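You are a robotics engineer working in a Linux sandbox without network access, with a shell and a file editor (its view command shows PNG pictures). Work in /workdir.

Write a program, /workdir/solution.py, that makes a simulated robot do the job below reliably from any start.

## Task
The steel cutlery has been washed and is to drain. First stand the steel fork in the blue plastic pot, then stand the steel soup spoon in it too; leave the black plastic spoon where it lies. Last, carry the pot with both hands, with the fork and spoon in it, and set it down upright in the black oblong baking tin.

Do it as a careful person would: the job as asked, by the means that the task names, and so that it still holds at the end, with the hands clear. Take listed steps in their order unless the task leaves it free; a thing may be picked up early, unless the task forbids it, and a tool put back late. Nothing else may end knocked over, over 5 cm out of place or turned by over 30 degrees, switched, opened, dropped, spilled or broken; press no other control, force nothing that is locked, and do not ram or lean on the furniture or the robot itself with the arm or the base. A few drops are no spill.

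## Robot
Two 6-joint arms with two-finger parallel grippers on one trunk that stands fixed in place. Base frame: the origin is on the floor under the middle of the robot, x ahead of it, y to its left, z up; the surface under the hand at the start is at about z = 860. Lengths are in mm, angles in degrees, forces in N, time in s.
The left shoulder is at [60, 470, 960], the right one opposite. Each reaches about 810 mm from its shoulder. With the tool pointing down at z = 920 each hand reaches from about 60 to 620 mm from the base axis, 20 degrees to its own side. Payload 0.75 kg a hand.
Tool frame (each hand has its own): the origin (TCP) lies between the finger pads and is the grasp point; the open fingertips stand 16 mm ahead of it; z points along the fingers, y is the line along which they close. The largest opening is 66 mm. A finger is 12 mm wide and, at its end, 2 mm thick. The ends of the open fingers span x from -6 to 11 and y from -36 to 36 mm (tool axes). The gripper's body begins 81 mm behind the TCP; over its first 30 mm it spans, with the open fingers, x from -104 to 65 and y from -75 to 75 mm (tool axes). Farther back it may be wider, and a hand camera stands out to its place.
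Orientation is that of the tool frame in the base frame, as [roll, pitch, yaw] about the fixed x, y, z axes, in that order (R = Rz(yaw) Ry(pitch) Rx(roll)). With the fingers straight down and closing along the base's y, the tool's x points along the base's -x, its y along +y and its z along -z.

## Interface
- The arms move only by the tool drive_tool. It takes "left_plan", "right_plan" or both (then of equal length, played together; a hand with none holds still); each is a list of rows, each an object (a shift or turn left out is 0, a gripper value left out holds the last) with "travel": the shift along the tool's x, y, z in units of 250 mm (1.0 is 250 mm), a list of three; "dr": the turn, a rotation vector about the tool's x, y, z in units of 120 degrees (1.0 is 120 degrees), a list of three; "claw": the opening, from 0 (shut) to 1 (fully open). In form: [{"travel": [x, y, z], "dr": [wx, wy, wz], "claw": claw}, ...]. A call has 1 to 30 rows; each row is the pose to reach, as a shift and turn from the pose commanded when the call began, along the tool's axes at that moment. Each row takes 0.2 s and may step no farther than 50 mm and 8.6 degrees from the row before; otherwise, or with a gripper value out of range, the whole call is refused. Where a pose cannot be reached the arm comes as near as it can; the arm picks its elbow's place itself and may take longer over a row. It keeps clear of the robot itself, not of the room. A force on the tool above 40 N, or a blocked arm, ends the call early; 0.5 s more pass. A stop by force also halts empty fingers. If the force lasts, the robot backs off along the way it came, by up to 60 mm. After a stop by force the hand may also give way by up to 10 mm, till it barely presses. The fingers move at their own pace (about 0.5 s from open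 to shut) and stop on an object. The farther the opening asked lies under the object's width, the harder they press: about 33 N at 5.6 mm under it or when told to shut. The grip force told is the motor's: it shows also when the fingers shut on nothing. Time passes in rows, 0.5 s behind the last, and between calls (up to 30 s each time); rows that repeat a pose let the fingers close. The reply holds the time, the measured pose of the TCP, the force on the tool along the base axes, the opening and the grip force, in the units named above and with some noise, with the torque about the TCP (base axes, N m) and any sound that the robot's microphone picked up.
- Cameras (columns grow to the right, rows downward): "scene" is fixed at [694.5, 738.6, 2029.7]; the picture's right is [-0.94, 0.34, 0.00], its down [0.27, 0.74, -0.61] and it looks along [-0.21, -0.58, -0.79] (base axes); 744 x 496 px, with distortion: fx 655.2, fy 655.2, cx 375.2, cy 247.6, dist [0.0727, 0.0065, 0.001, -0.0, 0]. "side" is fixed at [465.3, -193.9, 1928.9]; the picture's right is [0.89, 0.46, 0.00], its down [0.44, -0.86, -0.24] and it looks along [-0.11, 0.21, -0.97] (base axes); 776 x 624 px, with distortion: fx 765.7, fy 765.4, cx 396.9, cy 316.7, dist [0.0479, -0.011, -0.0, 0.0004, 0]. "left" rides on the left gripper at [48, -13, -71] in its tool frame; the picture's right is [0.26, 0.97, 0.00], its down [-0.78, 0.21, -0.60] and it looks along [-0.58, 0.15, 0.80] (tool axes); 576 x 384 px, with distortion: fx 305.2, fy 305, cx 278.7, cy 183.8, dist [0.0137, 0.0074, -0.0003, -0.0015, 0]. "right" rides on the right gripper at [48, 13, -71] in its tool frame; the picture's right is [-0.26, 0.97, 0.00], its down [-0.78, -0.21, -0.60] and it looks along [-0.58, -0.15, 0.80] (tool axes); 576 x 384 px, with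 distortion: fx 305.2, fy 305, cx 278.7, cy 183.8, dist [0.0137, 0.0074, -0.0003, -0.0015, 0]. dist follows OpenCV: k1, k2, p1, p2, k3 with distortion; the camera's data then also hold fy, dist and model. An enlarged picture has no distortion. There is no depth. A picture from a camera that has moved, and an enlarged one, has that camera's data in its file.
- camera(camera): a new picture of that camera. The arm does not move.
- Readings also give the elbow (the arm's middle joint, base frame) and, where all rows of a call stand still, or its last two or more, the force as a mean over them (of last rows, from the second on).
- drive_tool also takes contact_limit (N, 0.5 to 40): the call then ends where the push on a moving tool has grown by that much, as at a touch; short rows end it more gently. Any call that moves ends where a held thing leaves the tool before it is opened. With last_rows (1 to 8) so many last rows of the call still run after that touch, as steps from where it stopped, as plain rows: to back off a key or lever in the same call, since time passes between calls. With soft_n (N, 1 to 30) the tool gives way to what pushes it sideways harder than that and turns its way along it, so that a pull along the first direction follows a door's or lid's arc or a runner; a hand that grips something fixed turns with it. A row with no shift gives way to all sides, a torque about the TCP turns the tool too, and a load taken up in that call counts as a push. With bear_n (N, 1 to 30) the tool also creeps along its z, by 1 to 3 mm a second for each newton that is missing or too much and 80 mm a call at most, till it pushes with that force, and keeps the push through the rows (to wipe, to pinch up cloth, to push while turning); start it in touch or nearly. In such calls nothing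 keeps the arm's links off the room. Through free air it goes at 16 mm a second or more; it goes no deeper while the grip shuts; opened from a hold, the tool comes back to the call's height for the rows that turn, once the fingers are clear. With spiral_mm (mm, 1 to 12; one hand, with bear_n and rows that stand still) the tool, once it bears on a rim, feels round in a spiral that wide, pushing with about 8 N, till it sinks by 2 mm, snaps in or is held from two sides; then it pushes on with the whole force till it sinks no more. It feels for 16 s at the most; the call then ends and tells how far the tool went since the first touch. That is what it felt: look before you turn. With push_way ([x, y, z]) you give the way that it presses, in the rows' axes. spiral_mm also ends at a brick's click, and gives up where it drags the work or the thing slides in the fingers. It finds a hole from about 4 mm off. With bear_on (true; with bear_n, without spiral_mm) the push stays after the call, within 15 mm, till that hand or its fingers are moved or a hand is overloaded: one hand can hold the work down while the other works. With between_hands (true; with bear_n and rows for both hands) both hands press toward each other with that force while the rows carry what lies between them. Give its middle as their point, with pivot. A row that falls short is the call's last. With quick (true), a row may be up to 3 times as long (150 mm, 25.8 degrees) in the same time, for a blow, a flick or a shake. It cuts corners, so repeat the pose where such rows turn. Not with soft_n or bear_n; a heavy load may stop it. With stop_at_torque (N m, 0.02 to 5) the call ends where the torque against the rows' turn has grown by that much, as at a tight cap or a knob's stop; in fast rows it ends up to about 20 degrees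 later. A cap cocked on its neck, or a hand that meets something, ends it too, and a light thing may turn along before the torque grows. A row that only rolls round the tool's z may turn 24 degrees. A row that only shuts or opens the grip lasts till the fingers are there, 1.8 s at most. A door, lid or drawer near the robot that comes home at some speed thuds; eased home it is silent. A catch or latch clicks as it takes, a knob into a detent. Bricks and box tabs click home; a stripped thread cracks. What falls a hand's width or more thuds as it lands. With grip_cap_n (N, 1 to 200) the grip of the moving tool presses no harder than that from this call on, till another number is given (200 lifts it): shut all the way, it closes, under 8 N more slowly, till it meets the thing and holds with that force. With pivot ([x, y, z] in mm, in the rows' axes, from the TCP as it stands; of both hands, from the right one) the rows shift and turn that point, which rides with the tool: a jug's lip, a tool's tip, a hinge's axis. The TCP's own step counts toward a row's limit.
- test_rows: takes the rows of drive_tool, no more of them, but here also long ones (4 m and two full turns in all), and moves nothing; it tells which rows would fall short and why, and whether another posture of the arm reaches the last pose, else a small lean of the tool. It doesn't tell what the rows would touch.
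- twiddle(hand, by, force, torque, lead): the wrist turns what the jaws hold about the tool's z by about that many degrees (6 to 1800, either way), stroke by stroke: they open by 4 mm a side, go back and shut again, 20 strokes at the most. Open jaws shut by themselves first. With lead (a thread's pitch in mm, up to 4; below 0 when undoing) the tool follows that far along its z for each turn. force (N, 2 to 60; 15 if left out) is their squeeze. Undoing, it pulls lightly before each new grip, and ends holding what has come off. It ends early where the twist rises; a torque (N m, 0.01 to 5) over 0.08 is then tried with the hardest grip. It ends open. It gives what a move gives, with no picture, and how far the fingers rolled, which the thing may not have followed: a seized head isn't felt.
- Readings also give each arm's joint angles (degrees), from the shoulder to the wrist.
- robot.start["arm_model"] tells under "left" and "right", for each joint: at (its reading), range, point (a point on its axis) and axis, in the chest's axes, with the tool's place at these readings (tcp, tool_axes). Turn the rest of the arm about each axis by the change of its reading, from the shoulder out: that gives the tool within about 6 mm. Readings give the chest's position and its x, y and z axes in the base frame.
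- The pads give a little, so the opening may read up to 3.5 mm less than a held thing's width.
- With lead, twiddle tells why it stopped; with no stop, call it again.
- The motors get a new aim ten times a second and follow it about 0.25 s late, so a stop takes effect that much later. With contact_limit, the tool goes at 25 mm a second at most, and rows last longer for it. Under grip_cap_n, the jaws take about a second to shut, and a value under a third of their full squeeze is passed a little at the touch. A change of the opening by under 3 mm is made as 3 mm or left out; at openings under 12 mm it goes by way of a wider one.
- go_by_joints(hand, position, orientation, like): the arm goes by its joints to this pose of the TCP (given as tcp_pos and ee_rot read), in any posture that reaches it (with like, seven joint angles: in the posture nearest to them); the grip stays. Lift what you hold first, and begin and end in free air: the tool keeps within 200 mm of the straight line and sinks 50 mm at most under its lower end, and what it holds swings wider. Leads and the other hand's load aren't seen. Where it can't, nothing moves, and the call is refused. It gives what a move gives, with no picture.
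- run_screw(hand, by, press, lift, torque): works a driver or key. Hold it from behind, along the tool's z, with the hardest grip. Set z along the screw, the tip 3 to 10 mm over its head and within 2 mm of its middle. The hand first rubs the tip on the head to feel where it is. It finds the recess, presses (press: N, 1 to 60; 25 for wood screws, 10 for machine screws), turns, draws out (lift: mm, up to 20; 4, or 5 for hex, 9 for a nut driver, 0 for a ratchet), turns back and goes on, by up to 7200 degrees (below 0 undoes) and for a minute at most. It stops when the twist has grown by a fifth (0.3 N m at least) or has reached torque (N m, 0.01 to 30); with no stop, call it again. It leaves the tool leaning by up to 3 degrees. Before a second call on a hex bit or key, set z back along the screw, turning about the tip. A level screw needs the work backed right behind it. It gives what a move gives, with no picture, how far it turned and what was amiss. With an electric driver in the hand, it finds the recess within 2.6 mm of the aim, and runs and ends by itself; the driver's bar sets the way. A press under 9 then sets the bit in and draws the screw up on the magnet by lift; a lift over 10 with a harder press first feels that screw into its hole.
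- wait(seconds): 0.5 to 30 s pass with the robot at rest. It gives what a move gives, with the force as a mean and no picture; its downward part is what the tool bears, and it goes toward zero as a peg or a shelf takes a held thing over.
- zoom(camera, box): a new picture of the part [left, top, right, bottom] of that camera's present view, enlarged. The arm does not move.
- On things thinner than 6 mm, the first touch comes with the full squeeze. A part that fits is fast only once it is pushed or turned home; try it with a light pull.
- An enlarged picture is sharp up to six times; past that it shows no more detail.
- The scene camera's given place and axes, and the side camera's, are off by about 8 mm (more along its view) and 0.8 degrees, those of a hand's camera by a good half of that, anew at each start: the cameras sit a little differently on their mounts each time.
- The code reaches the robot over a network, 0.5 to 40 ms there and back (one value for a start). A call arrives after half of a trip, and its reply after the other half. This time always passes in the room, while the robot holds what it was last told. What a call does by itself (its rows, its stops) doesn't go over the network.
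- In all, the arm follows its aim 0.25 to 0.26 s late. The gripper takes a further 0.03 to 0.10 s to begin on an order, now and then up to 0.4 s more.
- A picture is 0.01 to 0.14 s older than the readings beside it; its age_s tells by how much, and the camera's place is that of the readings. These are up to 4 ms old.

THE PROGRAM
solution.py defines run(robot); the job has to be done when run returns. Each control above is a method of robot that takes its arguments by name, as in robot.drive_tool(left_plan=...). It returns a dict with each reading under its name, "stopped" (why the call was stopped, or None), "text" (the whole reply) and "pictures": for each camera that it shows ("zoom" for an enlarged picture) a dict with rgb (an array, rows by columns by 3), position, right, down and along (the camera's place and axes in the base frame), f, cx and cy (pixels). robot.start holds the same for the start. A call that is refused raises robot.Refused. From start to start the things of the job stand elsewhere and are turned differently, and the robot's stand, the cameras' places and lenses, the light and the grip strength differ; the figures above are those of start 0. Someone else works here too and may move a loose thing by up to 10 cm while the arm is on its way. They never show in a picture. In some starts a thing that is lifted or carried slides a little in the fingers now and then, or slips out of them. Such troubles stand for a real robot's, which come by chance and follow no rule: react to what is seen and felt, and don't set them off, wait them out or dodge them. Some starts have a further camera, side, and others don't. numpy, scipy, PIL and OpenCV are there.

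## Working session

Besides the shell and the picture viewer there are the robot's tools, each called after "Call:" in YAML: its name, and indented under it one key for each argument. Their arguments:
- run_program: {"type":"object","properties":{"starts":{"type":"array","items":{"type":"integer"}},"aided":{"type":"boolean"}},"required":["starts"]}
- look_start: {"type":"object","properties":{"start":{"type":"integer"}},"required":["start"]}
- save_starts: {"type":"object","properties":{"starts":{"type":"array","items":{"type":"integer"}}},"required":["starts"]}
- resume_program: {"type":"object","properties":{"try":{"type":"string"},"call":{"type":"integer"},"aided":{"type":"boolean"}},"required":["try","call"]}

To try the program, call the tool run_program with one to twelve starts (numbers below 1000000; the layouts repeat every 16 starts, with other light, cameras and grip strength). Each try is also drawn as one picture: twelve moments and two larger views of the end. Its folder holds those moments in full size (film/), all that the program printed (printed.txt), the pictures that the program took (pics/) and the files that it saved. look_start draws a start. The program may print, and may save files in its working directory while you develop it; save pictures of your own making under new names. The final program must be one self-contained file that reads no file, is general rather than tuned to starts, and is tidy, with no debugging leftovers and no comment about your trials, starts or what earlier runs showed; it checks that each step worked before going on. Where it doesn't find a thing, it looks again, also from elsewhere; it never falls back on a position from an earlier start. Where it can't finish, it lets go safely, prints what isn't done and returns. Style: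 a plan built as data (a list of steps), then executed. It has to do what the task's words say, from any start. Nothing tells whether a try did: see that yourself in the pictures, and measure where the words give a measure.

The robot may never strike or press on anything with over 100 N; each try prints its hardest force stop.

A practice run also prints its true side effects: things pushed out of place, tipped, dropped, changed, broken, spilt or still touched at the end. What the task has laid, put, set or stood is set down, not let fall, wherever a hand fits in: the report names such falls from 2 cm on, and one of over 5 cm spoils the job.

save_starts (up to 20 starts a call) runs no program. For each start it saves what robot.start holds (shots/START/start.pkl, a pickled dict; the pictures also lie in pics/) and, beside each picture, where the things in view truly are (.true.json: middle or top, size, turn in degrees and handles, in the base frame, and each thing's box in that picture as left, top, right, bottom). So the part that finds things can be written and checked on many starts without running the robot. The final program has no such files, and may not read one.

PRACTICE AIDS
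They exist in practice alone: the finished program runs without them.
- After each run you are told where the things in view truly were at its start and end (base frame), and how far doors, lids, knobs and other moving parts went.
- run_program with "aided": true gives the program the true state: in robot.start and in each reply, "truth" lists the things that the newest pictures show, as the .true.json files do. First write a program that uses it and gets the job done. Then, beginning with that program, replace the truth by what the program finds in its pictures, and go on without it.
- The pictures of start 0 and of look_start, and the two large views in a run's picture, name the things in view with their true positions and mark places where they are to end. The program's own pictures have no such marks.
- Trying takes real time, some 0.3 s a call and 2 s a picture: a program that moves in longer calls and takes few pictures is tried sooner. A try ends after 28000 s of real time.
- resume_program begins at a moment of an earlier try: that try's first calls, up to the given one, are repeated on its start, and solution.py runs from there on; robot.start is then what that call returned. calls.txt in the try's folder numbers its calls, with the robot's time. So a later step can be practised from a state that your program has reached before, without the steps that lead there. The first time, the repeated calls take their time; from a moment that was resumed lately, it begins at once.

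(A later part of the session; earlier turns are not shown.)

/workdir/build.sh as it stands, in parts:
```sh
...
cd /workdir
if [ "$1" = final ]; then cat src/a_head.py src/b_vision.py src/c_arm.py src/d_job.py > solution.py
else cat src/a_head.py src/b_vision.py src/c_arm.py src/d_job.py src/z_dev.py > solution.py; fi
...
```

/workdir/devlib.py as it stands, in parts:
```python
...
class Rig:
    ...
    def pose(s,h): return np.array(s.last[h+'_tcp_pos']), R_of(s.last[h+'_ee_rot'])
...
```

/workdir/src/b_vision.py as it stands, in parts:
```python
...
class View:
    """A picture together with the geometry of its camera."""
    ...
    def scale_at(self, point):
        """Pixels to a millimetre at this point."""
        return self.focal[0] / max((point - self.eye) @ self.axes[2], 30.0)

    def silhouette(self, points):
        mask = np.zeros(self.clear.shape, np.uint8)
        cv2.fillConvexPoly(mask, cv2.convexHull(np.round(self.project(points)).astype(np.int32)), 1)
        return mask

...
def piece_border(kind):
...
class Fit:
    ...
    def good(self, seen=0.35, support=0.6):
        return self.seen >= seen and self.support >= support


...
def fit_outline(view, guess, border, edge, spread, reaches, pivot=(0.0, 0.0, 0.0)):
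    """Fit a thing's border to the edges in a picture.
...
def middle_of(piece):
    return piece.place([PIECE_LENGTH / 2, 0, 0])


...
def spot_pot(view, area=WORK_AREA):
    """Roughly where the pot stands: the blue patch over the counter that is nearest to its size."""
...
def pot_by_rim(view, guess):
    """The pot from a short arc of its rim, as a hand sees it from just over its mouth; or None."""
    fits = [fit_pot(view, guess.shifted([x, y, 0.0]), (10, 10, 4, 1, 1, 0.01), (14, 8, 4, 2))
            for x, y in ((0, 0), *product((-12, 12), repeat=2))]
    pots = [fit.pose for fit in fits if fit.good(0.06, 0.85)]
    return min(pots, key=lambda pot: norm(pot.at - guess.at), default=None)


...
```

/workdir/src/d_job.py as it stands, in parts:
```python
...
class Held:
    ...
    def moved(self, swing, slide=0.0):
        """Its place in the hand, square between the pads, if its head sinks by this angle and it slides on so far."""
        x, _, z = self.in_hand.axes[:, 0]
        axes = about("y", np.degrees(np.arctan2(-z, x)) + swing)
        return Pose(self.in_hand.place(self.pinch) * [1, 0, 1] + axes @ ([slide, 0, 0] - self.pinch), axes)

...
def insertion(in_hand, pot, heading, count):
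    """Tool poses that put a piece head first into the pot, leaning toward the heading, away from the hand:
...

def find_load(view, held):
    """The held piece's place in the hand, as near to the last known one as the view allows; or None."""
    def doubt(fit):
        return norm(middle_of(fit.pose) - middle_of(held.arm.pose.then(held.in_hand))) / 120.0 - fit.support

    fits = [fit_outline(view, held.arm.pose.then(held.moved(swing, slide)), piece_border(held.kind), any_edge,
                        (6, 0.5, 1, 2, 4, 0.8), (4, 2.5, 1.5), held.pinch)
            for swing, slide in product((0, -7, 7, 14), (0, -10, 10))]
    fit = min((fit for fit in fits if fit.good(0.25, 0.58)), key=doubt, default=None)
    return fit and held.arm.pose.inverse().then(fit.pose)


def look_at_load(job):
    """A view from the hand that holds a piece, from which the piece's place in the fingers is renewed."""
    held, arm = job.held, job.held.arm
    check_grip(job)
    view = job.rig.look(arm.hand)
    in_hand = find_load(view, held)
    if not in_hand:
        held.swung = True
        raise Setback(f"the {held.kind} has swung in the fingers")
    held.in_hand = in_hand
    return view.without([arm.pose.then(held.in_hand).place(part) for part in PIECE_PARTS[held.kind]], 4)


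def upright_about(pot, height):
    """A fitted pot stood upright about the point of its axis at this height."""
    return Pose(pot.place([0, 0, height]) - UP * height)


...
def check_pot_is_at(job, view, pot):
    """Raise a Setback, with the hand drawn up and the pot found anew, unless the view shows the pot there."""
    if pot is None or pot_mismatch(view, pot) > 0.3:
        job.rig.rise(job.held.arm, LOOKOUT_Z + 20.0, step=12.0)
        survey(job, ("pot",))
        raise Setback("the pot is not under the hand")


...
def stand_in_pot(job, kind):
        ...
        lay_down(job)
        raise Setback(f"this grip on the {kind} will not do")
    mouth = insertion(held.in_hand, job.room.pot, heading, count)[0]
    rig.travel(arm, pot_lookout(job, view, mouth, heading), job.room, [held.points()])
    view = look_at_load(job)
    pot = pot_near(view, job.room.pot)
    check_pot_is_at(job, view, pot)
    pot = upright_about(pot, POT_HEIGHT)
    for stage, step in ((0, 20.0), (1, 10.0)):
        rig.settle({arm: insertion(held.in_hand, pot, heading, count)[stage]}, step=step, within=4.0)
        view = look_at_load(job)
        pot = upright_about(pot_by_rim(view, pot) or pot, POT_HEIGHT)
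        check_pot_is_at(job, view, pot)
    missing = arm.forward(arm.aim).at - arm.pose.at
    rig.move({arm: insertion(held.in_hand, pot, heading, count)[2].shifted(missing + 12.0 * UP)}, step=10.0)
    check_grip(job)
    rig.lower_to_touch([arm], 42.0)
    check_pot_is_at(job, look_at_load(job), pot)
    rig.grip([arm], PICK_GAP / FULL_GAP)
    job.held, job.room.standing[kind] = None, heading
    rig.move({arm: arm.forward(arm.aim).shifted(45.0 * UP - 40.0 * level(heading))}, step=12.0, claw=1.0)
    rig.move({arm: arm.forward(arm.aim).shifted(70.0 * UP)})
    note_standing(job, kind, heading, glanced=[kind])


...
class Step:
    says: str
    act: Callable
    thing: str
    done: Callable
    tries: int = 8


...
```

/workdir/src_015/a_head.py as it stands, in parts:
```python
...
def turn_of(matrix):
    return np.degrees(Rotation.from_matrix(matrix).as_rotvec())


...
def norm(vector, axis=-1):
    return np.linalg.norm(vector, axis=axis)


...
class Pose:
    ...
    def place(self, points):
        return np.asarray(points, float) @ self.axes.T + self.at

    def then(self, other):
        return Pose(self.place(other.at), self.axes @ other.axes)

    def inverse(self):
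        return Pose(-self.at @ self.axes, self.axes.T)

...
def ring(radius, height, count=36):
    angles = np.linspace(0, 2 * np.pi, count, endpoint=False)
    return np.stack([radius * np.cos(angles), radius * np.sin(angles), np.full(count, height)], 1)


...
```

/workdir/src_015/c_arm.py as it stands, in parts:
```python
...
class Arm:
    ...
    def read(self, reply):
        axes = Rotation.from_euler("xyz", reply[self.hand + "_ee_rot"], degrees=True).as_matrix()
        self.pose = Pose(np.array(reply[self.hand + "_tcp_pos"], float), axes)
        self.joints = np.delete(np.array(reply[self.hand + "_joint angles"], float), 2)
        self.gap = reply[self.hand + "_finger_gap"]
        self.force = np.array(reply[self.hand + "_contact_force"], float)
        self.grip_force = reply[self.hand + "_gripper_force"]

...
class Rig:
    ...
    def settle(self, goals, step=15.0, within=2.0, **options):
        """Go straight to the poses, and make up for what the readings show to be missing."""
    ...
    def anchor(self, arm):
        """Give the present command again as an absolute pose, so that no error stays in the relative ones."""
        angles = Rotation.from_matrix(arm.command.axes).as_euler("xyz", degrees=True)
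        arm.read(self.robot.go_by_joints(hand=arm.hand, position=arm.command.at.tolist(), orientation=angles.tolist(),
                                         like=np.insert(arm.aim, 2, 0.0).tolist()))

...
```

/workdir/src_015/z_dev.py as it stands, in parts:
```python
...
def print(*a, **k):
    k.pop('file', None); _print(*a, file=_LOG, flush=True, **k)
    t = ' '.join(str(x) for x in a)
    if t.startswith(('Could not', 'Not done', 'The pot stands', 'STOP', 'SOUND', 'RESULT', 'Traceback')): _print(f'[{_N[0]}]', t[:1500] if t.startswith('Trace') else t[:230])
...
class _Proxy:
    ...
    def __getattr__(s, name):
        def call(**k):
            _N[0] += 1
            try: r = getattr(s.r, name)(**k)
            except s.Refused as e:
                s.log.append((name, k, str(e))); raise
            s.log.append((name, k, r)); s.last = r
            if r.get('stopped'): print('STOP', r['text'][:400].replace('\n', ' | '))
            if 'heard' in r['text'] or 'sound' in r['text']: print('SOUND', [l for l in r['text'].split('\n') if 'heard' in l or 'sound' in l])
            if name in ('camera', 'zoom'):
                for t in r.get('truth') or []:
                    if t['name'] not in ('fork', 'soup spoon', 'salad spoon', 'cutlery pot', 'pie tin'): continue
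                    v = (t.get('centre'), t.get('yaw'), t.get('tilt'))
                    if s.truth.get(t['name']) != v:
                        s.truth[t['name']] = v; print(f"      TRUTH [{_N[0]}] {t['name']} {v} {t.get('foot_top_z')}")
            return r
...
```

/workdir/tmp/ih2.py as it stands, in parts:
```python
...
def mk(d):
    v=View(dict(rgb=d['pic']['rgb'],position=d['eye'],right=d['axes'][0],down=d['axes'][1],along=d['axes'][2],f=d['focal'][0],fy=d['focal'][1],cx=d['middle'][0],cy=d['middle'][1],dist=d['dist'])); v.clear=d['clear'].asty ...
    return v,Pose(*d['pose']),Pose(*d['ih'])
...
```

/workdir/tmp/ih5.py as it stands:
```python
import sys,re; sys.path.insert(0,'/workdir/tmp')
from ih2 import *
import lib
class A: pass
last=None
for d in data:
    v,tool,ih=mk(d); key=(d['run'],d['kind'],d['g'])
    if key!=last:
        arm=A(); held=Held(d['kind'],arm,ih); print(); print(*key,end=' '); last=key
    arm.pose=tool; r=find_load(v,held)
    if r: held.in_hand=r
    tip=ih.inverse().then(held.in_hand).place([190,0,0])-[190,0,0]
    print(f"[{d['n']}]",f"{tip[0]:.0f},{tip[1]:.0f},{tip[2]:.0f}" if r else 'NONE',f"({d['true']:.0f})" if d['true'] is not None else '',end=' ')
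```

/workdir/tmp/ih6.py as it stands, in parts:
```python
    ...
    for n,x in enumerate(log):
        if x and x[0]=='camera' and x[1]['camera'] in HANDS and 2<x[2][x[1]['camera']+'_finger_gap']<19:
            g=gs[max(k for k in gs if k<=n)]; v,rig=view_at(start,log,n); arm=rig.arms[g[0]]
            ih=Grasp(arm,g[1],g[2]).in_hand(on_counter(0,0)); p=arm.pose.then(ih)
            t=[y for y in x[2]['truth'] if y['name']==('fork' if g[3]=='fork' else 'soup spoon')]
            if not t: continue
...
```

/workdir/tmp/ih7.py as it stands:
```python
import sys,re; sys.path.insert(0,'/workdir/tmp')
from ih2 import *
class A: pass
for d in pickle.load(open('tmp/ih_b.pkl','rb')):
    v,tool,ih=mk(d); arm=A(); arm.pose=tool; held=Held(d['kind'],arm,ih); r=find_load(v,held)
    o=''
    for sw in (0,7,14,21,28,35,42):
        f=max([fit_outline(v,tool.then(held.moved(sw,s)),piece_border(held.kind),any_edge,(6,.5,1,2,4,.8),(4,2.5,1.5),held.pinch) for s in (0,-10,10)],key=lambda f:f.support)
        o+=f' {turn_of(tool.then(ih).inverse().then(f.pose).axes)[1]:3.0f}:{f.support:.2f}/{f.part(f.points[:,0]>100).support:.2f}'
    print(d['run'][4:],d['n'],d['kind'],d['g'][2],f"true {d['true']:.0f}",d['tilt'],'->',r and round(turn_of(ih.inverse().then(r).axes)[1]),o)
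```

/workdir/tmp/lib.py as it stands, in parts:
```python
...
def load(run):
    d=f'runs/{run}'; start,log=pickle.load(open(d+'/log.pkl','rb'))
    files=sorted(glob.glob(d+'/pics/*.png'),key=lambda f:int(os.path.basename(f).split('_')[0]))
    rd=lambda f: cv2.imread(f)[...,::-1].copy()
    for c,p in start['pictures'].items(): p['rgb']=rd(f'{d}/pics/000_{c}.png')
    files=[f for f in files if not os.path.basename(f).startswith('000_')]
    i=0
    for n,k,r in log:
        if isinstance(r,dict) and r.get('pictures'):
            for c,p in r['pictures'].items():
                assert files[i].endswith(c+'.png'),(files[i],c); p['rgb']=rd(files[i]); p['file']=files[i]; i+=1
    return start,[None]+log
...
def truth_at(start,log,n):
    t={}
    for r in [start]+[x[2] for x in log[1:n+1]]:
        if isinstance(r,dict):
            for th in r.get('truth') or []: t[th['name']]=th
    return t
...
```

```bash
cd /workdir && sed -i "s/2<x\[2\]\[x\[1\]\['camera'\]+'_finger_gap'\]<19/2<next((y[2] for y in log[n:0:-1] if y[0]=='drive_tool'))[x[1]['camera']+'_finger_gap']<19/" tmp/ih6.py && python3 tmp/ih6.py && python3 tmp/ih7.py
```

```text
start0 41 fork 10 true 86 (79, 0) -> None    3:0.42/0.37   7:0.40/0.34   8:0.44/0.45  20:0.45/0.46  22:0.45/0.50  30:0.48/0.43  37:0.48/0.57
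start0 94 fork 10 true 42 (41, 0) -> None   -2:0.26/0.34   6:0.15/0.06  15:0.18/0.00  33:0.31/0.39  38:0.77/0.48  40:0.92/0.86  41:0.83/0.70
start0 97 fork 10 true 43 (41, 0) -> None   -1:0.35/0.36  10:0.36/0.42  11:0.34/0.41  20:0.23/0.21  38:0.65/0.27  40:0.81/0.68  42:0.84/0.75
start0 106 fork 10 true 42 (11, 30) -> 8   -1:0.55/0.51   9:0.71/0.75  15:0.71/0.93  22:0.67/0.83  29:0.57/0.58  39:0.90/0.93  42:0.92/0.89
start0 108 fork 10 true 41 (11, 30) -> 8   -1:0.55/0.46   8:0.70/0.76  15:0.67/0.86  21:0.60/0.57  26:0.61/0.62  33:0.74/0.95  40:0.88/0.74
start0 110 fork 10 true 42 (11, 30) -> None    2:0.50/0.71   6:0.48/0.71  13:0.39/0.53  19:0.54/0.76  30:0.45/0.65  41:0.86/0.71  41:0.91/0.81
start0 112 fork 10 true 42 (11, 30) -> 1    1:0.62/0.75   7:0.41/0.75  14:0.46/0.63  18:0.45/0.58  37:0.54/0.89  40:0.95/0.90  42:0.89/0.80
start0 114 fork 10 true 42 (10, 30) -> None   -1:0.46/0.73   7:0.37/0.61  11:0.31/0.42  25:0.31/0.43  31:0.62/0.79  37:0.95/0.88  42:0.86/0.75
start0 116 fork 10 true 41 (9, 30) -> None   -1:0.34/0.51   9:0.24/0.23  19:0.33/0.44  24:0.51/0.78  27:0.60/1.00  40:0.77/0.54  40:0.80/0.72
start0 170 fork 10 true 3 (1, 0) -> 0    0:0.99/0.98   4:0.86/0.70   8:0.77/0.53   9:0.72/0.54  19:0.50/0.29  20:0.44/0.29  40:0.16/0.00
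start0 173 fork 10 true 3 (28, 29) -> 1    1:0.95/0.93   4:0.84/0.67   8:0.65/0.36  19:0.50/0.33  21:0.46/0.31  24:0.46/0.27  42:0.30/0.00
start0 175 fork 10 true 1 (72, 73) -> -1   -1:0.98/0.96   3:0.94/0.90   9:0.79/0.69  19:0.46/0.49  26:0.49/0.40  30:0.49/0.32  41:0.45/0.19
start0 177 fork 10 true 2 (72, 73) -> 0   -1:0.98/0.96   3:0.94/0.90  12:0.79/0.69  18:0.65/0.55  25:0.52/0.52  35:0.56/0.43  45:0.45/0.05
start0 194 fork 10 true 2 (73, 74) -> 0   -0:0.95/0.89   5:0.89/0.78  11:0.86/0.76  19:0.61/0.61  26:0.62/0.77  33:0.58/0.56  44:0.54/0.29
start0 247 spoon 0 true 72 (59, 0) -> None    0:0.00/0.00   7:0.00/0.00  14:0.00/0.00  21:0.00/0.00  28:0.04/0.00  42:0.49/0.00  47:0.52/0.00
start0 250 spoon 0 true 72 (60, 0) -> None   -4:0.16/0.30   7:0.00/0.00  14:0.00/0.00  21:0.00/0.00  29:0.07/0.00  42:0.51/0.00  47:0.48/0.00
start0 262 spoon 0 true 64 (19, 40) -> None   -2:0.42/0.73   5:0.40/0.62  12:0.38/0.72  20:0.35/0.56  28:0.56/0.77  34:0.79/1.00  43:0.78/1.00
start0 264 spoon 0 true 65 (19, 40) -> None   -2:0.41/0.79   5:0.40/0.73  11:0.37/0.75  19:0.29/0.50  32:0.71/0.79  32:0.60/0.71  40:0.65/1.00
start0 266 spoon 0 true 66 (19, 40) -> None   -1:0.40/0.84   5:0.33/0.66  11:0.43/0.77  18:0.38/0.71  30:0.38/0.79  35:0.33/0.69  43:0.71/1.00
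start0 268 spoon 0 true 68 (20, 40) -> None   -1:0.39/0.73   5:0.35/0.64  15:0.32/0.75  21:0.40/0.70  31:0.36/0.86  35:0.62/1.00  39:0.65/1.00
start0 270 spoon 0 true 69 (20, 40) -> None   -1:0.34/0.63   4:0.41/0.64  10:0.32/0.63  20:0.28/0.62  32:0.31/1.00  35:0.57/0.86  44:0.46/0.00
start0 272 spoon 0 true 55 (8, 40) -> 14   -1:0.50/0.60   8:0.41/0.58  14:0.59/0.74  20:0.44/0.50  29:0.62/1.00  39:0.67/0.00  41:0.68/0.00
start0 329 spoon 0 true 34 (26, 0) -> 23    9:0.51/0.00  19:0.51/0.15  23:0.68/0.12  24:0.82/0.13  28:1.00/1.00  28:1.00/1.00  33:0.93/0.84
start0 332 spoon 0 true 34 (26, 0) -> 22    8:0.46/0.00  11:0.46/0.04  22:0.69/0.14  24:0.83/0.15  28:1.00/1.00  28:1.00/1.00  32:0.79/0.21
start0 336 spoon 0 true 39 (64, 34) -> None   10:0.54/0.00  14:0.57/0.00  15:0.56/0.08  27:0.83/0.89  29:0.99/1.00  31:0.94/0.65  35:0.84/0.54
start0 338 spoon 0 true 39 (64, 34) -> 13   11:0.57/0.00  13:0.60/0.04  15:0.58/0.07  27:0.85/0.94  29:0.99/1.00  31:0.92/0.58  35:0.87/0.63
start0 347 spoon 0 true 28 (13, 40) -> 5   -1:0.69/0.52   5:0.74/0.63  14:0.74/0.69  20:0.88/0.80  28:0.98/0.88  29:0.99/0.94  34:0.91/0.73
start0 349 spoon 0 true 29 (13, 40) -> 12   -0:0.73/0.68   5:0.71/0.71  12:0.75/0.71  18:0.85/0.73  28:0.99/0.92  28:0.95/0.73  36:0.88/0.76
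start0 351 spoon 0 true 30 (13, 40) -> 10   -1:0.69/0.79   8:0.63/0.53  10:0.72/0.72  23:0.97/1.00  27:0.95/0.80  33:0.96/0.85  35:0.89/0.70
start0 353 spoon 0 true 31 (13, 40) -> -1   -1:0.69/0.72   6:0.62/0.54  12:0.64/0.66  22:0.81/0.92  28:0.98/1.00  30:0.93/0.60  33:0.96/0.76
start0 355 spoon 0 true 31 (13, 40) -> 1    2:0.64/0.57   3:0.63/0.56  11:0.62/0.59  21:0.74/0.75  29:0.95/0.75  29:0.98/0.87  32:0.87/0.33
start0 357 spoon 0 true 32 (12, 40) -> 14   -2:0.59/0.57   6:0.59/0.63  14:0.67/0.76  22:0.80/0.73  29:0.92/0.81  29:0.96/0.93  33:0.77/0.14
start0 412 spoon 0 true 3 (2, 0) -> -1   -1:1.00/1.00  -0:0.91/1.00   4:0.68/0.40  10:0.66/0.44  25:0.63/0.69  29:0.45/0.42  30:0.48/0.13
start0 416 spoon 0 true 7 (29, 26) -> 0    0:0.96/1.00   0:0.89/1.00   9:0.76/0.47  19:0.68/0.45  26:0.56/0.65  33:0.57/0.48  37:0.37/0.35
start0 418 spoon 0 true 3 (72, 70) -> -1   -1:0.99/0.97   1:0.92/0.75  10:0.82/0.53  11:0.81/0.49  12:0.65/0.34  29:0.62/0.58  47:0.52/0.71
start0 420 spoon 0 true 3 (72, 70) -> 0   -0:1.00/1.00   1:0.97/0.98  10:0.93/0.82  14:0.88/0.67  21:0.69/0.79  30:0.60/0.55  43:0.54/0.62
start0 433 spoon 0 true 2 (72, 71) -> -1   -1:0.98/0.98   2:0.91/0.76  10:0.94/0.85  14:0.92/0.89  25:0.69/0.71  31:0.71/0.55  41:0.50/0.53
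start12 74 fork 10 true 94 (85, 0) -> None   13:0.41/0.33  20:0.42/0.36  25:0.54/0.62  25:0.54/0.44  28:0.47/0.57  39:0.58/0.76  40:0.65/0.78
start12 77 fork 10 true 94 (85, 0) -> None   14:0.38/0.05  19:0.48/0.26  27:0.53/0.45  27:0.55/0.49  29:0.58/0.72  39:0.67/0.81  40:0.68/0.86
start12 87 fork 10 true 96 (55, 30) -> None   -1:0.50/0.60   5:0.50/0.60  13:0.51/0.70  20:0.48/0.76  26:0.45/0.62  31:0.42/0.50  43:0.92/1.00
start12 89 fork 10 true 96 (55, 30) -> None   -0:0.43/0.50   8:0.56/0.77  12:0.56/0.86  21:0.43/0.59  26:0.42/0.55  40:0.41/0.58  42:0.90/1.00
start12 91 fork 10 true 89 (49, 30) -> None    3:0.49/0.80   8:0.49/0.77  14:0.40/0.56  19:0.43/0.56  35:0.48/0.68  38:0.58/1.00  44:0.87/0.97
start12 191 fork 10 true 6 (176, 0) -> 3   -0:0.93/0.91   3:0.96/0.93  10:0.78/0.45  11:0.73/0.38  27:0.42/0.29  31:0.43/0.29  39:0.16/0.00
start12 194 fork 10 true 5 (136, 41) -> 2    2:0.86/0.83   7:0.85/0.88  12:0.68/0.59  13:0.66/0.52  17:0.59/0.42  27:0.40/0.27  42:0.00/0.00
start12 196 fork 10 true 5 (107, 71) -> 4   -2:0.97/1.00   4:0.91/0.92  13:0.76/0.77  20:0.56/0.38  27:0.41/0.40  30:0.45/0.33  41:0.24/0.00
start12 198 fork 10 true 5 (106, 71) -> 3   -0:0.94/0.93   3:0.96/0.94  12:0.71/0.74  21:0.71/0.74  26:0.46/0.46  29:0.52/0.48  47:0.48/0.50
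start12 213 fork 10 true 5 (106, 72) -> 2    2:0.95/0.88   2:0.98/0.97  10:0.75/0.57  20:0.55/0.51  28:0.55/0.47  33:0.47/0.21  42:0.49/0.37
start12 261 spoon 10 true 69 (59, 0) -> None   -1:0.39/0.62   7:0.46/0.64  11:0.31/0.46  21:0.20/0.22  24:0.12/0.08  44:0.29/0.56  48:0.99/1.00
start12 264 spoon 10 true 68 (59, 0) -> None    1:0.41/0.67   7:0.37/0.62  14:0.31/0.50  21:0.29/0.59  26:0.15/0.11  45:0.38/0.53  48:1.00/1.00
start12 273 spoon 10 true 76 (35, 30) -> None    1:0.53/0.69  10:0.51/0.69  14:0.50/0.64  23:0.55/0.72  27:0.55/0.80  31:0.49/0.72  43:0.77/0.85
start12 275 spoon 10 true 76 (35, 30) -> None    1:0.54/0.67   9:0.58/0.73  13:0.57/0.76  22:0.45/0.71  28:0.47/0.61  41:0.56/0.75  43:0.77/0.91
start12 277 spoon 10 true 76 (35, 30) -> None   -1:0.53/0.69   8:0.48/0.69  16:0.43/0.69  20:0.44/0.67  23:0.42/0.50  37:0.68/0.92  42:0.82/0.88
start12 279 spoon 10 true 76 (35, 30) -> None    2:0.57/0.86   8:0.51/0.71  13:0.50/0.58  19:0.40/0.36  31:0.66/0.96  35:0.58/0.76  43:0.76/0.80
start12 281 spoon 10 true 65 (23, 30) -> None   -0:0.44/0.73  10:0.39/0.55  14:0.39/0.45  25:0.52/0.77  29:0.52/0.74  32:0.48/0.50  46:0.81/0.83
start12 283 spoon 10 true 47 (6, 30) -> -5    2:0.53/0.43   7:0.60/0.67  17:0.57/0.58  24:0.69/0.56  25:0.65/0.43  35:0.97/1.00  41:0.72/0.90
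start12 333 spoon 20 true 34 (26, 0) -> 14    4:0.50/0.54   8:0.52/0.48  14:0.62/0.42  25:0.96/0.98  29:0.79/0.82  29:0.77/0.88  36:0.34/0.24
start12 336 spoon 20 true 33 (26, 0) -> 8    3:0.55/0.59   8:0.59/0.52  11:0.52/0.27  24:0.93/0.98  24:1.00/1.00  29:0.55/0.55  46:0.23/0.18
start12 339 spoon 20 true 37 (76, 47) -> None    6:0.42/0.39  11:0.48/0.38  15:0.48/0.33  27:0.61/0.54  29:0.98/0.98  31:0.89/0.87  43:0.98/1.00
start12 347 spoon 20 true 44 (16, 20) -> None   -0:0.22/0.16   7:0.29/0.20  15:0.55/0.13  26:0.89/0.86  27:0.91/1.00  39:1.00/1.00  39:1.00/1.00
start12 349 spoon 20 true 47 (19, 20) -> 17    2:0.18/0.13   5:0.20/0.18  17:0.63/0.43  25:0.81/0.94  27:0.89/0.91  39:1.00/1.00  39:1.00/1.00
start12 351 spoon 20 true 48 (18, 20) -> None   -1:0.18/0.15  10:0.27/0.31  16:0.31/0.49  22:0.75/0.90  25:0.51/0.48  39:1.00/1.00  40:1.00/1.00
start12 353 spoon 20 true 51 (22, 20) -> None    1:0.16/0.15  12:0.24/0.49  19:0.57/0.66  21:0.36/0.37  31:0.28/0.00  32:0.31/0.00  44:0.87/0.96
start12 355 spoon 20 true 51 (21, 20) -> None   -1:0.13/0.11  12:0.22/0.47  16:0.31/0.49  18:0.32/0.36  31:0.25/0.00  34:0.31/0.00  44:0.78/0.85
start12 357 spoon 20 true 38 (8, 20) -> None   -1:0.47/0.24  11:0.52/0.44  14:0.49/0.33  28:0.91/0.83  29:0.97/0.97  32:0.77/0.78  36:0.66/0.71
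start12 410 spoon 10 true 3 (1, 0) -> -2   -2:0.99/0.97   5:0.67/0.34   6:0.70/0.39   2:0.76/0.47  25:0.32/0.09  33:0.19/0.13  42:0.00/0.00
start12 412 spoon 10 true 6 (43, 42) -> 0    0:0.99/1.00  10:0.73/0.65  10:0.74/0.68  17:0.68/0.49  24:0.43/0.24  31:0.41/0.17  40:0.18/0.00
start12 414 spoon 10 true 6 (70, 69) -> 0    0:0.88/0.82   1:0.84/0.80   9:0.88/0.74  16:0.57/0.41  27:0.40/0.22  34:0.38/0.20  44:0.31/0.05
start12 416 spoon 10 true 7 (71, 70) -> 0    0:0.99/1.00   1:0.94/0.97   9:0.86/0.71  20:0.54/0.49  26:0.39/0.27  33:0.24/0.11  44:0.45/0.38
start12 433 spoon 10 true -1 (65, 71) -> -6   -6:0.97/1.00   3:0.69/0.59  13:0.63/0.60  20:0.59/0.67  25:0.55/0.57  36:0.40/0.09  43:0.48/0.09
```

```bash
cd /workdir && cat > tmp/ih8.py <<'E'
import sys,re; sys.path.insert(0,'/workdir/tmp')
from ih2 import *
class A: pass
out=[]
for d in data+pickle.load(open('tmp/ih_b.pkl','rb')):
    v,tool,ih=mk(d); arm=A(); arm.pose=tool; held=Held(d['kind'],arm,ih); fs=[]
    for sw,s in product(range(-7,43,7),(0,-10,10)):
        f=fit_outline(v,tool.then(held.moved(sw,s)),piece_border(held.kind),any_edge,(6,.5,1,2,4,.8),(4,2.5,1.5),held.pinch)
        rel=tool.then(ih).inverse().then(f.pose)
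        fs.append((turn_of(rel.axes)[1],f.support,f.contrast,f.seen,norm(middle_of(rel)-[95,0,0])))
    t=d['true']; 
    if d['run'][:3]!='016' and (d['run'],d['kind']) in (('011_start9','fork'),('015_start6','fork')): t=0
    if d['run']=='012_start3' and d['n']>200: continue
    out.append((d['run'],d['n'],t,np.array(fs)))
pickle.dump(out,open('tmp/ih_f.pkl','wb'))
E
python3 tmp/ih8.py; cat > tmp/ih9.py <<'E'
import pickle,numpy as np
out=pickle.load(open('/workdir/tmp/ih_f.pkl','rb'))
for wc in (0,.1,.2,.3):
  for sc in (120,180,250,400):
   for th in (.58,.7):
    fa=[];mi=[]
    for run,n,t,f in out:
        ok=f[(f[:,3]>=.25)&(f[:,1]>=th)]
        sw=None if not len(ok) else ok[np.argmax(ok[:,1]+wc*ok[:,2]-ok[:,4]/sc),0]
        flag=sw is None or sw>19
        if t<17 and flag: fa.append(f'{run[2:].replace("_start",".")}:{n}')
        if t>24 and not flag: mi.append(f'{run[2:].replace("_start",".")}:{n}({t:.0f})')
    print(wc,sc,th,'false',len(fa),fa[:6],'missed',len(mi),mi[:5])
E
python3 tmp/ih9.py
```

```text
0 120 0.58 false 0 [] missed 3 ['6.0:106(42)', '6.0:108(41)', '6.0:272(55)']
0 120 0.7 false 1 ['2.5:34'] missed 1 ['6.0:106(42)']
0 180 0.58 false 0 [] missed 1 ['6.0:272(55)']
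0 180 0.7 false 1 ['2.5:34'] missed 0 []
0 250 0.58 false 0 [] missed 0 []
0 250 0.7 false 1 ['2.5:34'] missed 0 []
0 400 0.58 false 0 [] missed 0 []
0 400 0.7 false 1 ['2.5:34'] missed 0 []
0.1 120 0.58 false 0 [] missed 3 ['6.0:106(42)', '6.0:108(41)', '6.0:272(55)']
0.1 120 0.7 false 1 ['2.5:34'] missed 1 ['6.0:106(42)']
0.1 180 0.58 false 0 [] missed 0 []
0.1 180 0.7 false 1 ['2.5:34'] missed 0 []
0.1 250 0.58 false 0 [] missed 0 []
0.1 250 0.7 false 1 ['2.5:34'] missed 0 []
0.1 400 0.58 false 0 [] missed 0 []
0.1 400 0.7 false 1 ['2.5:34'] missed 0 []
0.2 120 0.58 false 0 [] missed 2 ['6.0:106(42)', '6.0:108(41)']
0.2 120 0.7 false 1 ['2.5:34'] missed 1 ['6.0:106(42)']
0.2 180 0.58 false 0 [] missed 0 []
0.2 180 0.7 false 1 ['2.5:34'] missed 0 []
0.2 250 0.58 false 0 [] missed 0 []
0.2 250 0.7 false 1 ['2.5:34'] missed 0 []
0.2 400 0.58 false 0 [] missed 0 []
0.2 400 0.7 false 1 ['2.5:34'] missed 0 []
0.3 120 0.58 false 0 [] missed 1 ['6.0:106(42)']
0.3 120 0.7 false 1 ['2.5:34'] missed 1 ['6.0:106(42)']
0.3 180 0.58 false 0 [] missed 0 []
0.3 180 0.7 false 1 ['2.5:34'] missed 0 []
0.3 250 0.58 false 0 [] missed 0 []
0.3 250 0.7 false 1 ['2.5:34'] missed 0 []
0.3 400 0.58 false 1 ['2.5:34'] missed 0 []
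0.3 400 0.7 false 1 ['2.5:34'] missed 0 []
```

```bash
cd /workdir && python3 - <<'E'
p='src/d_job.py'; s=open(p).read()
def rep(a,b):
    global s
    assert a in s,a
    s=s.replace(a,b,1)
a=s.index('def find_load('); b=s.index('def look_at_load(')
s=s[:a]+'''def find_load(view, held):
    """The held piece's place in the hand; None if it has swung too far from the last known one to be sure of."""
    known = held.arm.pose.then(held.in_hand)
    fits = [fit_outline(view, held.arm.pose.then(held.moved(swing, slide)), piece_border(held.kind), any_edge,
                        (6, 0.5, 1, 2, 4, 0.8), (4, 2.5, 1.5), held.pinch)
            for swing, slide in product(range(-7, 43, 7), (0, -10, 10))]
    fit = max((fit for fit in fits if fit.good(0.25, 0.58)), default=None,
              key=lambda fit: fit.support + 0.15 * fit.contrast - norm(middle_of(fit.pose) - middle_of(known)) / 220)
    if fit and known.inverse().then(fit.pose).tilt < 19.0:
        return held.arm.pose.inverse().then(fit.pose)
    return None


'''+s[b:]
rep('''    for stage, step in ((0, 20.0), (1, 10.0)):
        rig.settle({arm: insertion(held.in_hand, pot, heading, count)[stage]}, step=step, within=4.0)
        view = look_at_load(job)
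        pot = upright_about(pot_by_rim(view, pot) or pot, POT_HEIGHT)
        check_pot_is_at(job, view, pot)
''','''    for stage, step in ((0, 20.0), (1, 10.0)):
        for _ in range(3):
            rig.settle({arm: insertion(held.in_hand, pot, heading, count)[stage]}, step=step, within=4.0)
            view = look_at_load(job)
            pot = upright_about(pot_by_rim(view, pot) or pot, POT_HEIGHT)
            check_pot_is_at(job, view, pot)
            tip = arm.pose.then(held.in_hand).place([PIECE_LENGTH, 0, 0])
            if norm((tip - pot.at)[:2]) < 20.0:
                break
''')
rep("tries: int = 8","tries: int = 14")
open(p,'w').write(s)
E
python3 tmp/ih5.py | grep -E 'NONE|start7|start5|start3 spoon|start4 '
cat > tmp/hd.py <<'E'
import sys,re; sys.path.insert(0,'/workdir/tmp')
from lib import *
for d in sorted(glob.glob('runs/01[1256]_*')):
    run=os.path.basename(d); start,log=load(run)
    for cam in ('scene','side'):
        prev=None;o=''
        for n,x in enumerate(log):
            if x and x[0]=='camera' and x[1]['camera']==cam and any(y[0]=='go_by_joints' for y in log[max(n-2,1):n]):
                v=View(x[2]['pictures'][cam]); t=truth_at(start,log,n); pot=spot_pot(v)
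                k=sum(t[a]['centre'][2]>900 and norm(np.subtract(t[a]['centre'],t['cutlery pot']['centre']))<60 for a in('fork','soup spoon'))
                if prev and pot and norm(pot.at-prev[2].at)<20:
                    crown=v.silhouette(pot.place(np.vstack([ring(50,115),ring(85,180)])))>0
                    ch=np.abs(v.logs-prev[0].logs).max(-1)>0.25
                    ch=cv2.morphologyEx(ch.astype(np.uint8),cv2.MORPH_OPEN,np.ones((2,2),np.uint8))>0
                    o+=f' {k-prev[1]}:{(ch&crown).sum()/v.scale_at(pot.at+115*UP)**2:.0f}'
                prev=(v,k,pot) if pot else None
        if o: print(run,cam,o)
E
python3 tmp/hd.py
```

```text
011_start3 spoon ('right', 42, 0) [108] 2,-0,8 (1) [111] 3,0,7 (-5) [113] 6,0,6 (-4) [119] 3,0,2 (3) [121] -1,0,-2 (-1) [123] 4,1,-4 (-1) [125] 0,1,-3 (-1) [131] 1,1,-2 (2) [133] 0,0,-2 (-1) [139] -1,1,-6 (3) [141] -6,0,-8 (2) [147] -7,2,-7 (4) [149] -10,1,-14 (4) [155] -10,2,-19 (8) [157] -22,1,-34 (13) [159] -21,2,-34 (13) [161] -23,2,-33 (13) 
011_start4 fork ('left', 42, 10) [34] 2,1,-3 (1) [37] 0,-4,-2 (5) [39] -1,0,-18 (6) [41] -7,-1,-10 (6) [54] -12,2,-17 (5) 
011_start7 fork ('left', 35, 30) [35] -1,2,1 (1) [37] -2,2,-5 (-0) [39] -2,8,-14 (-1) [41] -0,3,-3 (-0) [58] -0,4,-2 (-1) 
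011_start7 spoon ('right', 42, 0) [104] 0,-0,14 (1) [107] -0,-0,13 (-7) [109] -1,-1,12 (-6) [111] -3,-0,14 (-6) [117] -3,-1,15 (-5) 
012_start3 spoon ('right', 56, 0) [145] 1,1,-2 (3) [148] -5,1,-23 (8) [150] -7,2,-22 (8) [152] -7,7,4 (8) [170] -8,1,-2 (-1) 
012_start3 spoon ('left', 42, 10) [222] -9,-1,-7 (60) [225] -9,-2,-6 (-6) [228] -9,-2,-6 (-6) [231] -12,-2,-5 (-6) [247] -10,-1,1 (-9) 
012_start4 fork ('left', 42, 10) [34] -2,0,0 (1) [37] -4,-1,0 (1) [39] -12,-1,2 (1) [41] -19,-2,10 (2) [60] -22,2,-5 (2) 
012_start4 spoon ('right', 42, 10) [104] -1,1,8 (1) [107] -3,1,8 (-4) [109] -6,1,5 (-2) [111] -4,1,4 (-2) [125] -14,0,26 (-7) 
012_start5 fork ('left', 28, 40) [34] -5,1,18 (1) [37] -4,-1,15 (-1) [39] 6,6,1 (-2) [41] -8,5,28 (-2) [57] 5,5,8 (-4) 
012_start5 spoon ('right', 42, -10) [105] 3,-2,4 (1) [107] 4,-2,1 (-2) [109] 4,-2,3 (-1) [111] -3,-1,8 (-1) [127] -3,-1,10 (-1) 
012_start7 fork ('left', 35, 30) [36] -1,3,2 (1) [38] -1,3,-1 (-2) [40] -0,5,-3 (-2) [42] -1,6,-8 (-1) [56] -0,4,2 (-2) 
012_start7 spoon ('right', 42, 0) [101] -1,1,15 (1) [104] -1,0,13 (-8) [106] -2,1,14 (-8) [108] -3,2,18 (-7) [115] -3,1,15 (7) [118] -0,0,13 (-8) [120] 0,1,15 (-7) [122] -2,0,13 (-6) [142] 3,-0,12 (-6) 
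015_start3 fork ('left', 42, -10) [38] -2,2,8 (1) [42] NONE (88) [44] NONE (84) [46] NONE (85) [64] NONE (85) 
011_start1 scene  0:0 1:3126 0:0 1:2455
011_start1 side  0:157 1:6017 0:0 1:2835
011_start3 scene  1:2196 0:1464 0:0 0:0 0:0 0:0 0:0
011_start3 side  1:7503 0:1473 0:0 0:0 0:0 0:0 0:0
011_start4 scene  1:796
011_start4 side  1:2531
011_start5 scene  0:0 0:0 0:0 0:0 0:0
011_start5 side  0:13 0:0 0:0 0:0 0:0
011_start6 scene  1:1729 0:0 0:0 0:0 0:0
011_start6 side  1:2454 0:10 0:0 0:0 0:0
011_start7 scene  1:2957 1:3605
011_start7 side  1:3721 1:8755
011_start8 scene  1:650 0:182 0:0 1:1408
011_start8 side  1:3541 0:0 0:0 1:3194
011_start9 scene  0:0 0:0 0:0 0:0 0:0 1:885 1:1960
011_start9 side  0:2211 0:0 0:0 0:0 0:0 1:2641 1:3357
012_start3 scene  1:1191 0:0 1:3263 0:1964 0:2398 0:3117 0:0 0:0 0:0
012_start3 side  1:3495 0:176 1:8539 0:4847 0:5441 0:5308 0:0 0:11 0:21
012_start4 scene  1:849 1:2437 0:4454
012_start4 side  1:2548 1:1341 0:9209
012_start5 scene  1:632 1:1301
012_start5 side  1:1612 1:2233
012_start7 scene  1:2949 0:0 1:586 0:1894 0:2172 0:2244 0:2272 0:2565 0:2155 0:2387 0:2274
012_start7 side  1:2884 0:0 1:4059 0:4668 0:4819 0:5294 0:5787 0:4685 0:4196 0:5888 0:5275
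015_start10 scene  1:2053 1:9712
015_start10 side  1:3902 1:7519
015_start11 scene  1:304 1:2698
015_start11 side  1:403 1:3531
015_start12 scene  1:659 1:1855
015_start12 side  1:3723 1:1317
015_start13 scene  1:704 1:1250
015_start13 side  1:5400 1:3417
015_start3 scene  0:2026
015_start3 side  0:3314
015_start6 scene  0:1835 1:1510 1:1055
015_start6 side  0:0 1:2476 1:4599
016_start0 scene  0:0 0:0 0:0 1:840 0:1076 0:0 0:0 0:0 1:1431
016_start0 side  0:2064 0:0 0:0 1:2794 0:0 0:0 0:0 0:0 1:3529
016_start12 scene  0:48 0:150 0:0 0:27 0:14 1:574 0:977 0:27 0:14 0:1623 1:3130
016_start12 side  0:58 0:2683 0:1454 0:988 0:867 1:3216 0:0 0:2676 0:2939 0:294 1:1361
```

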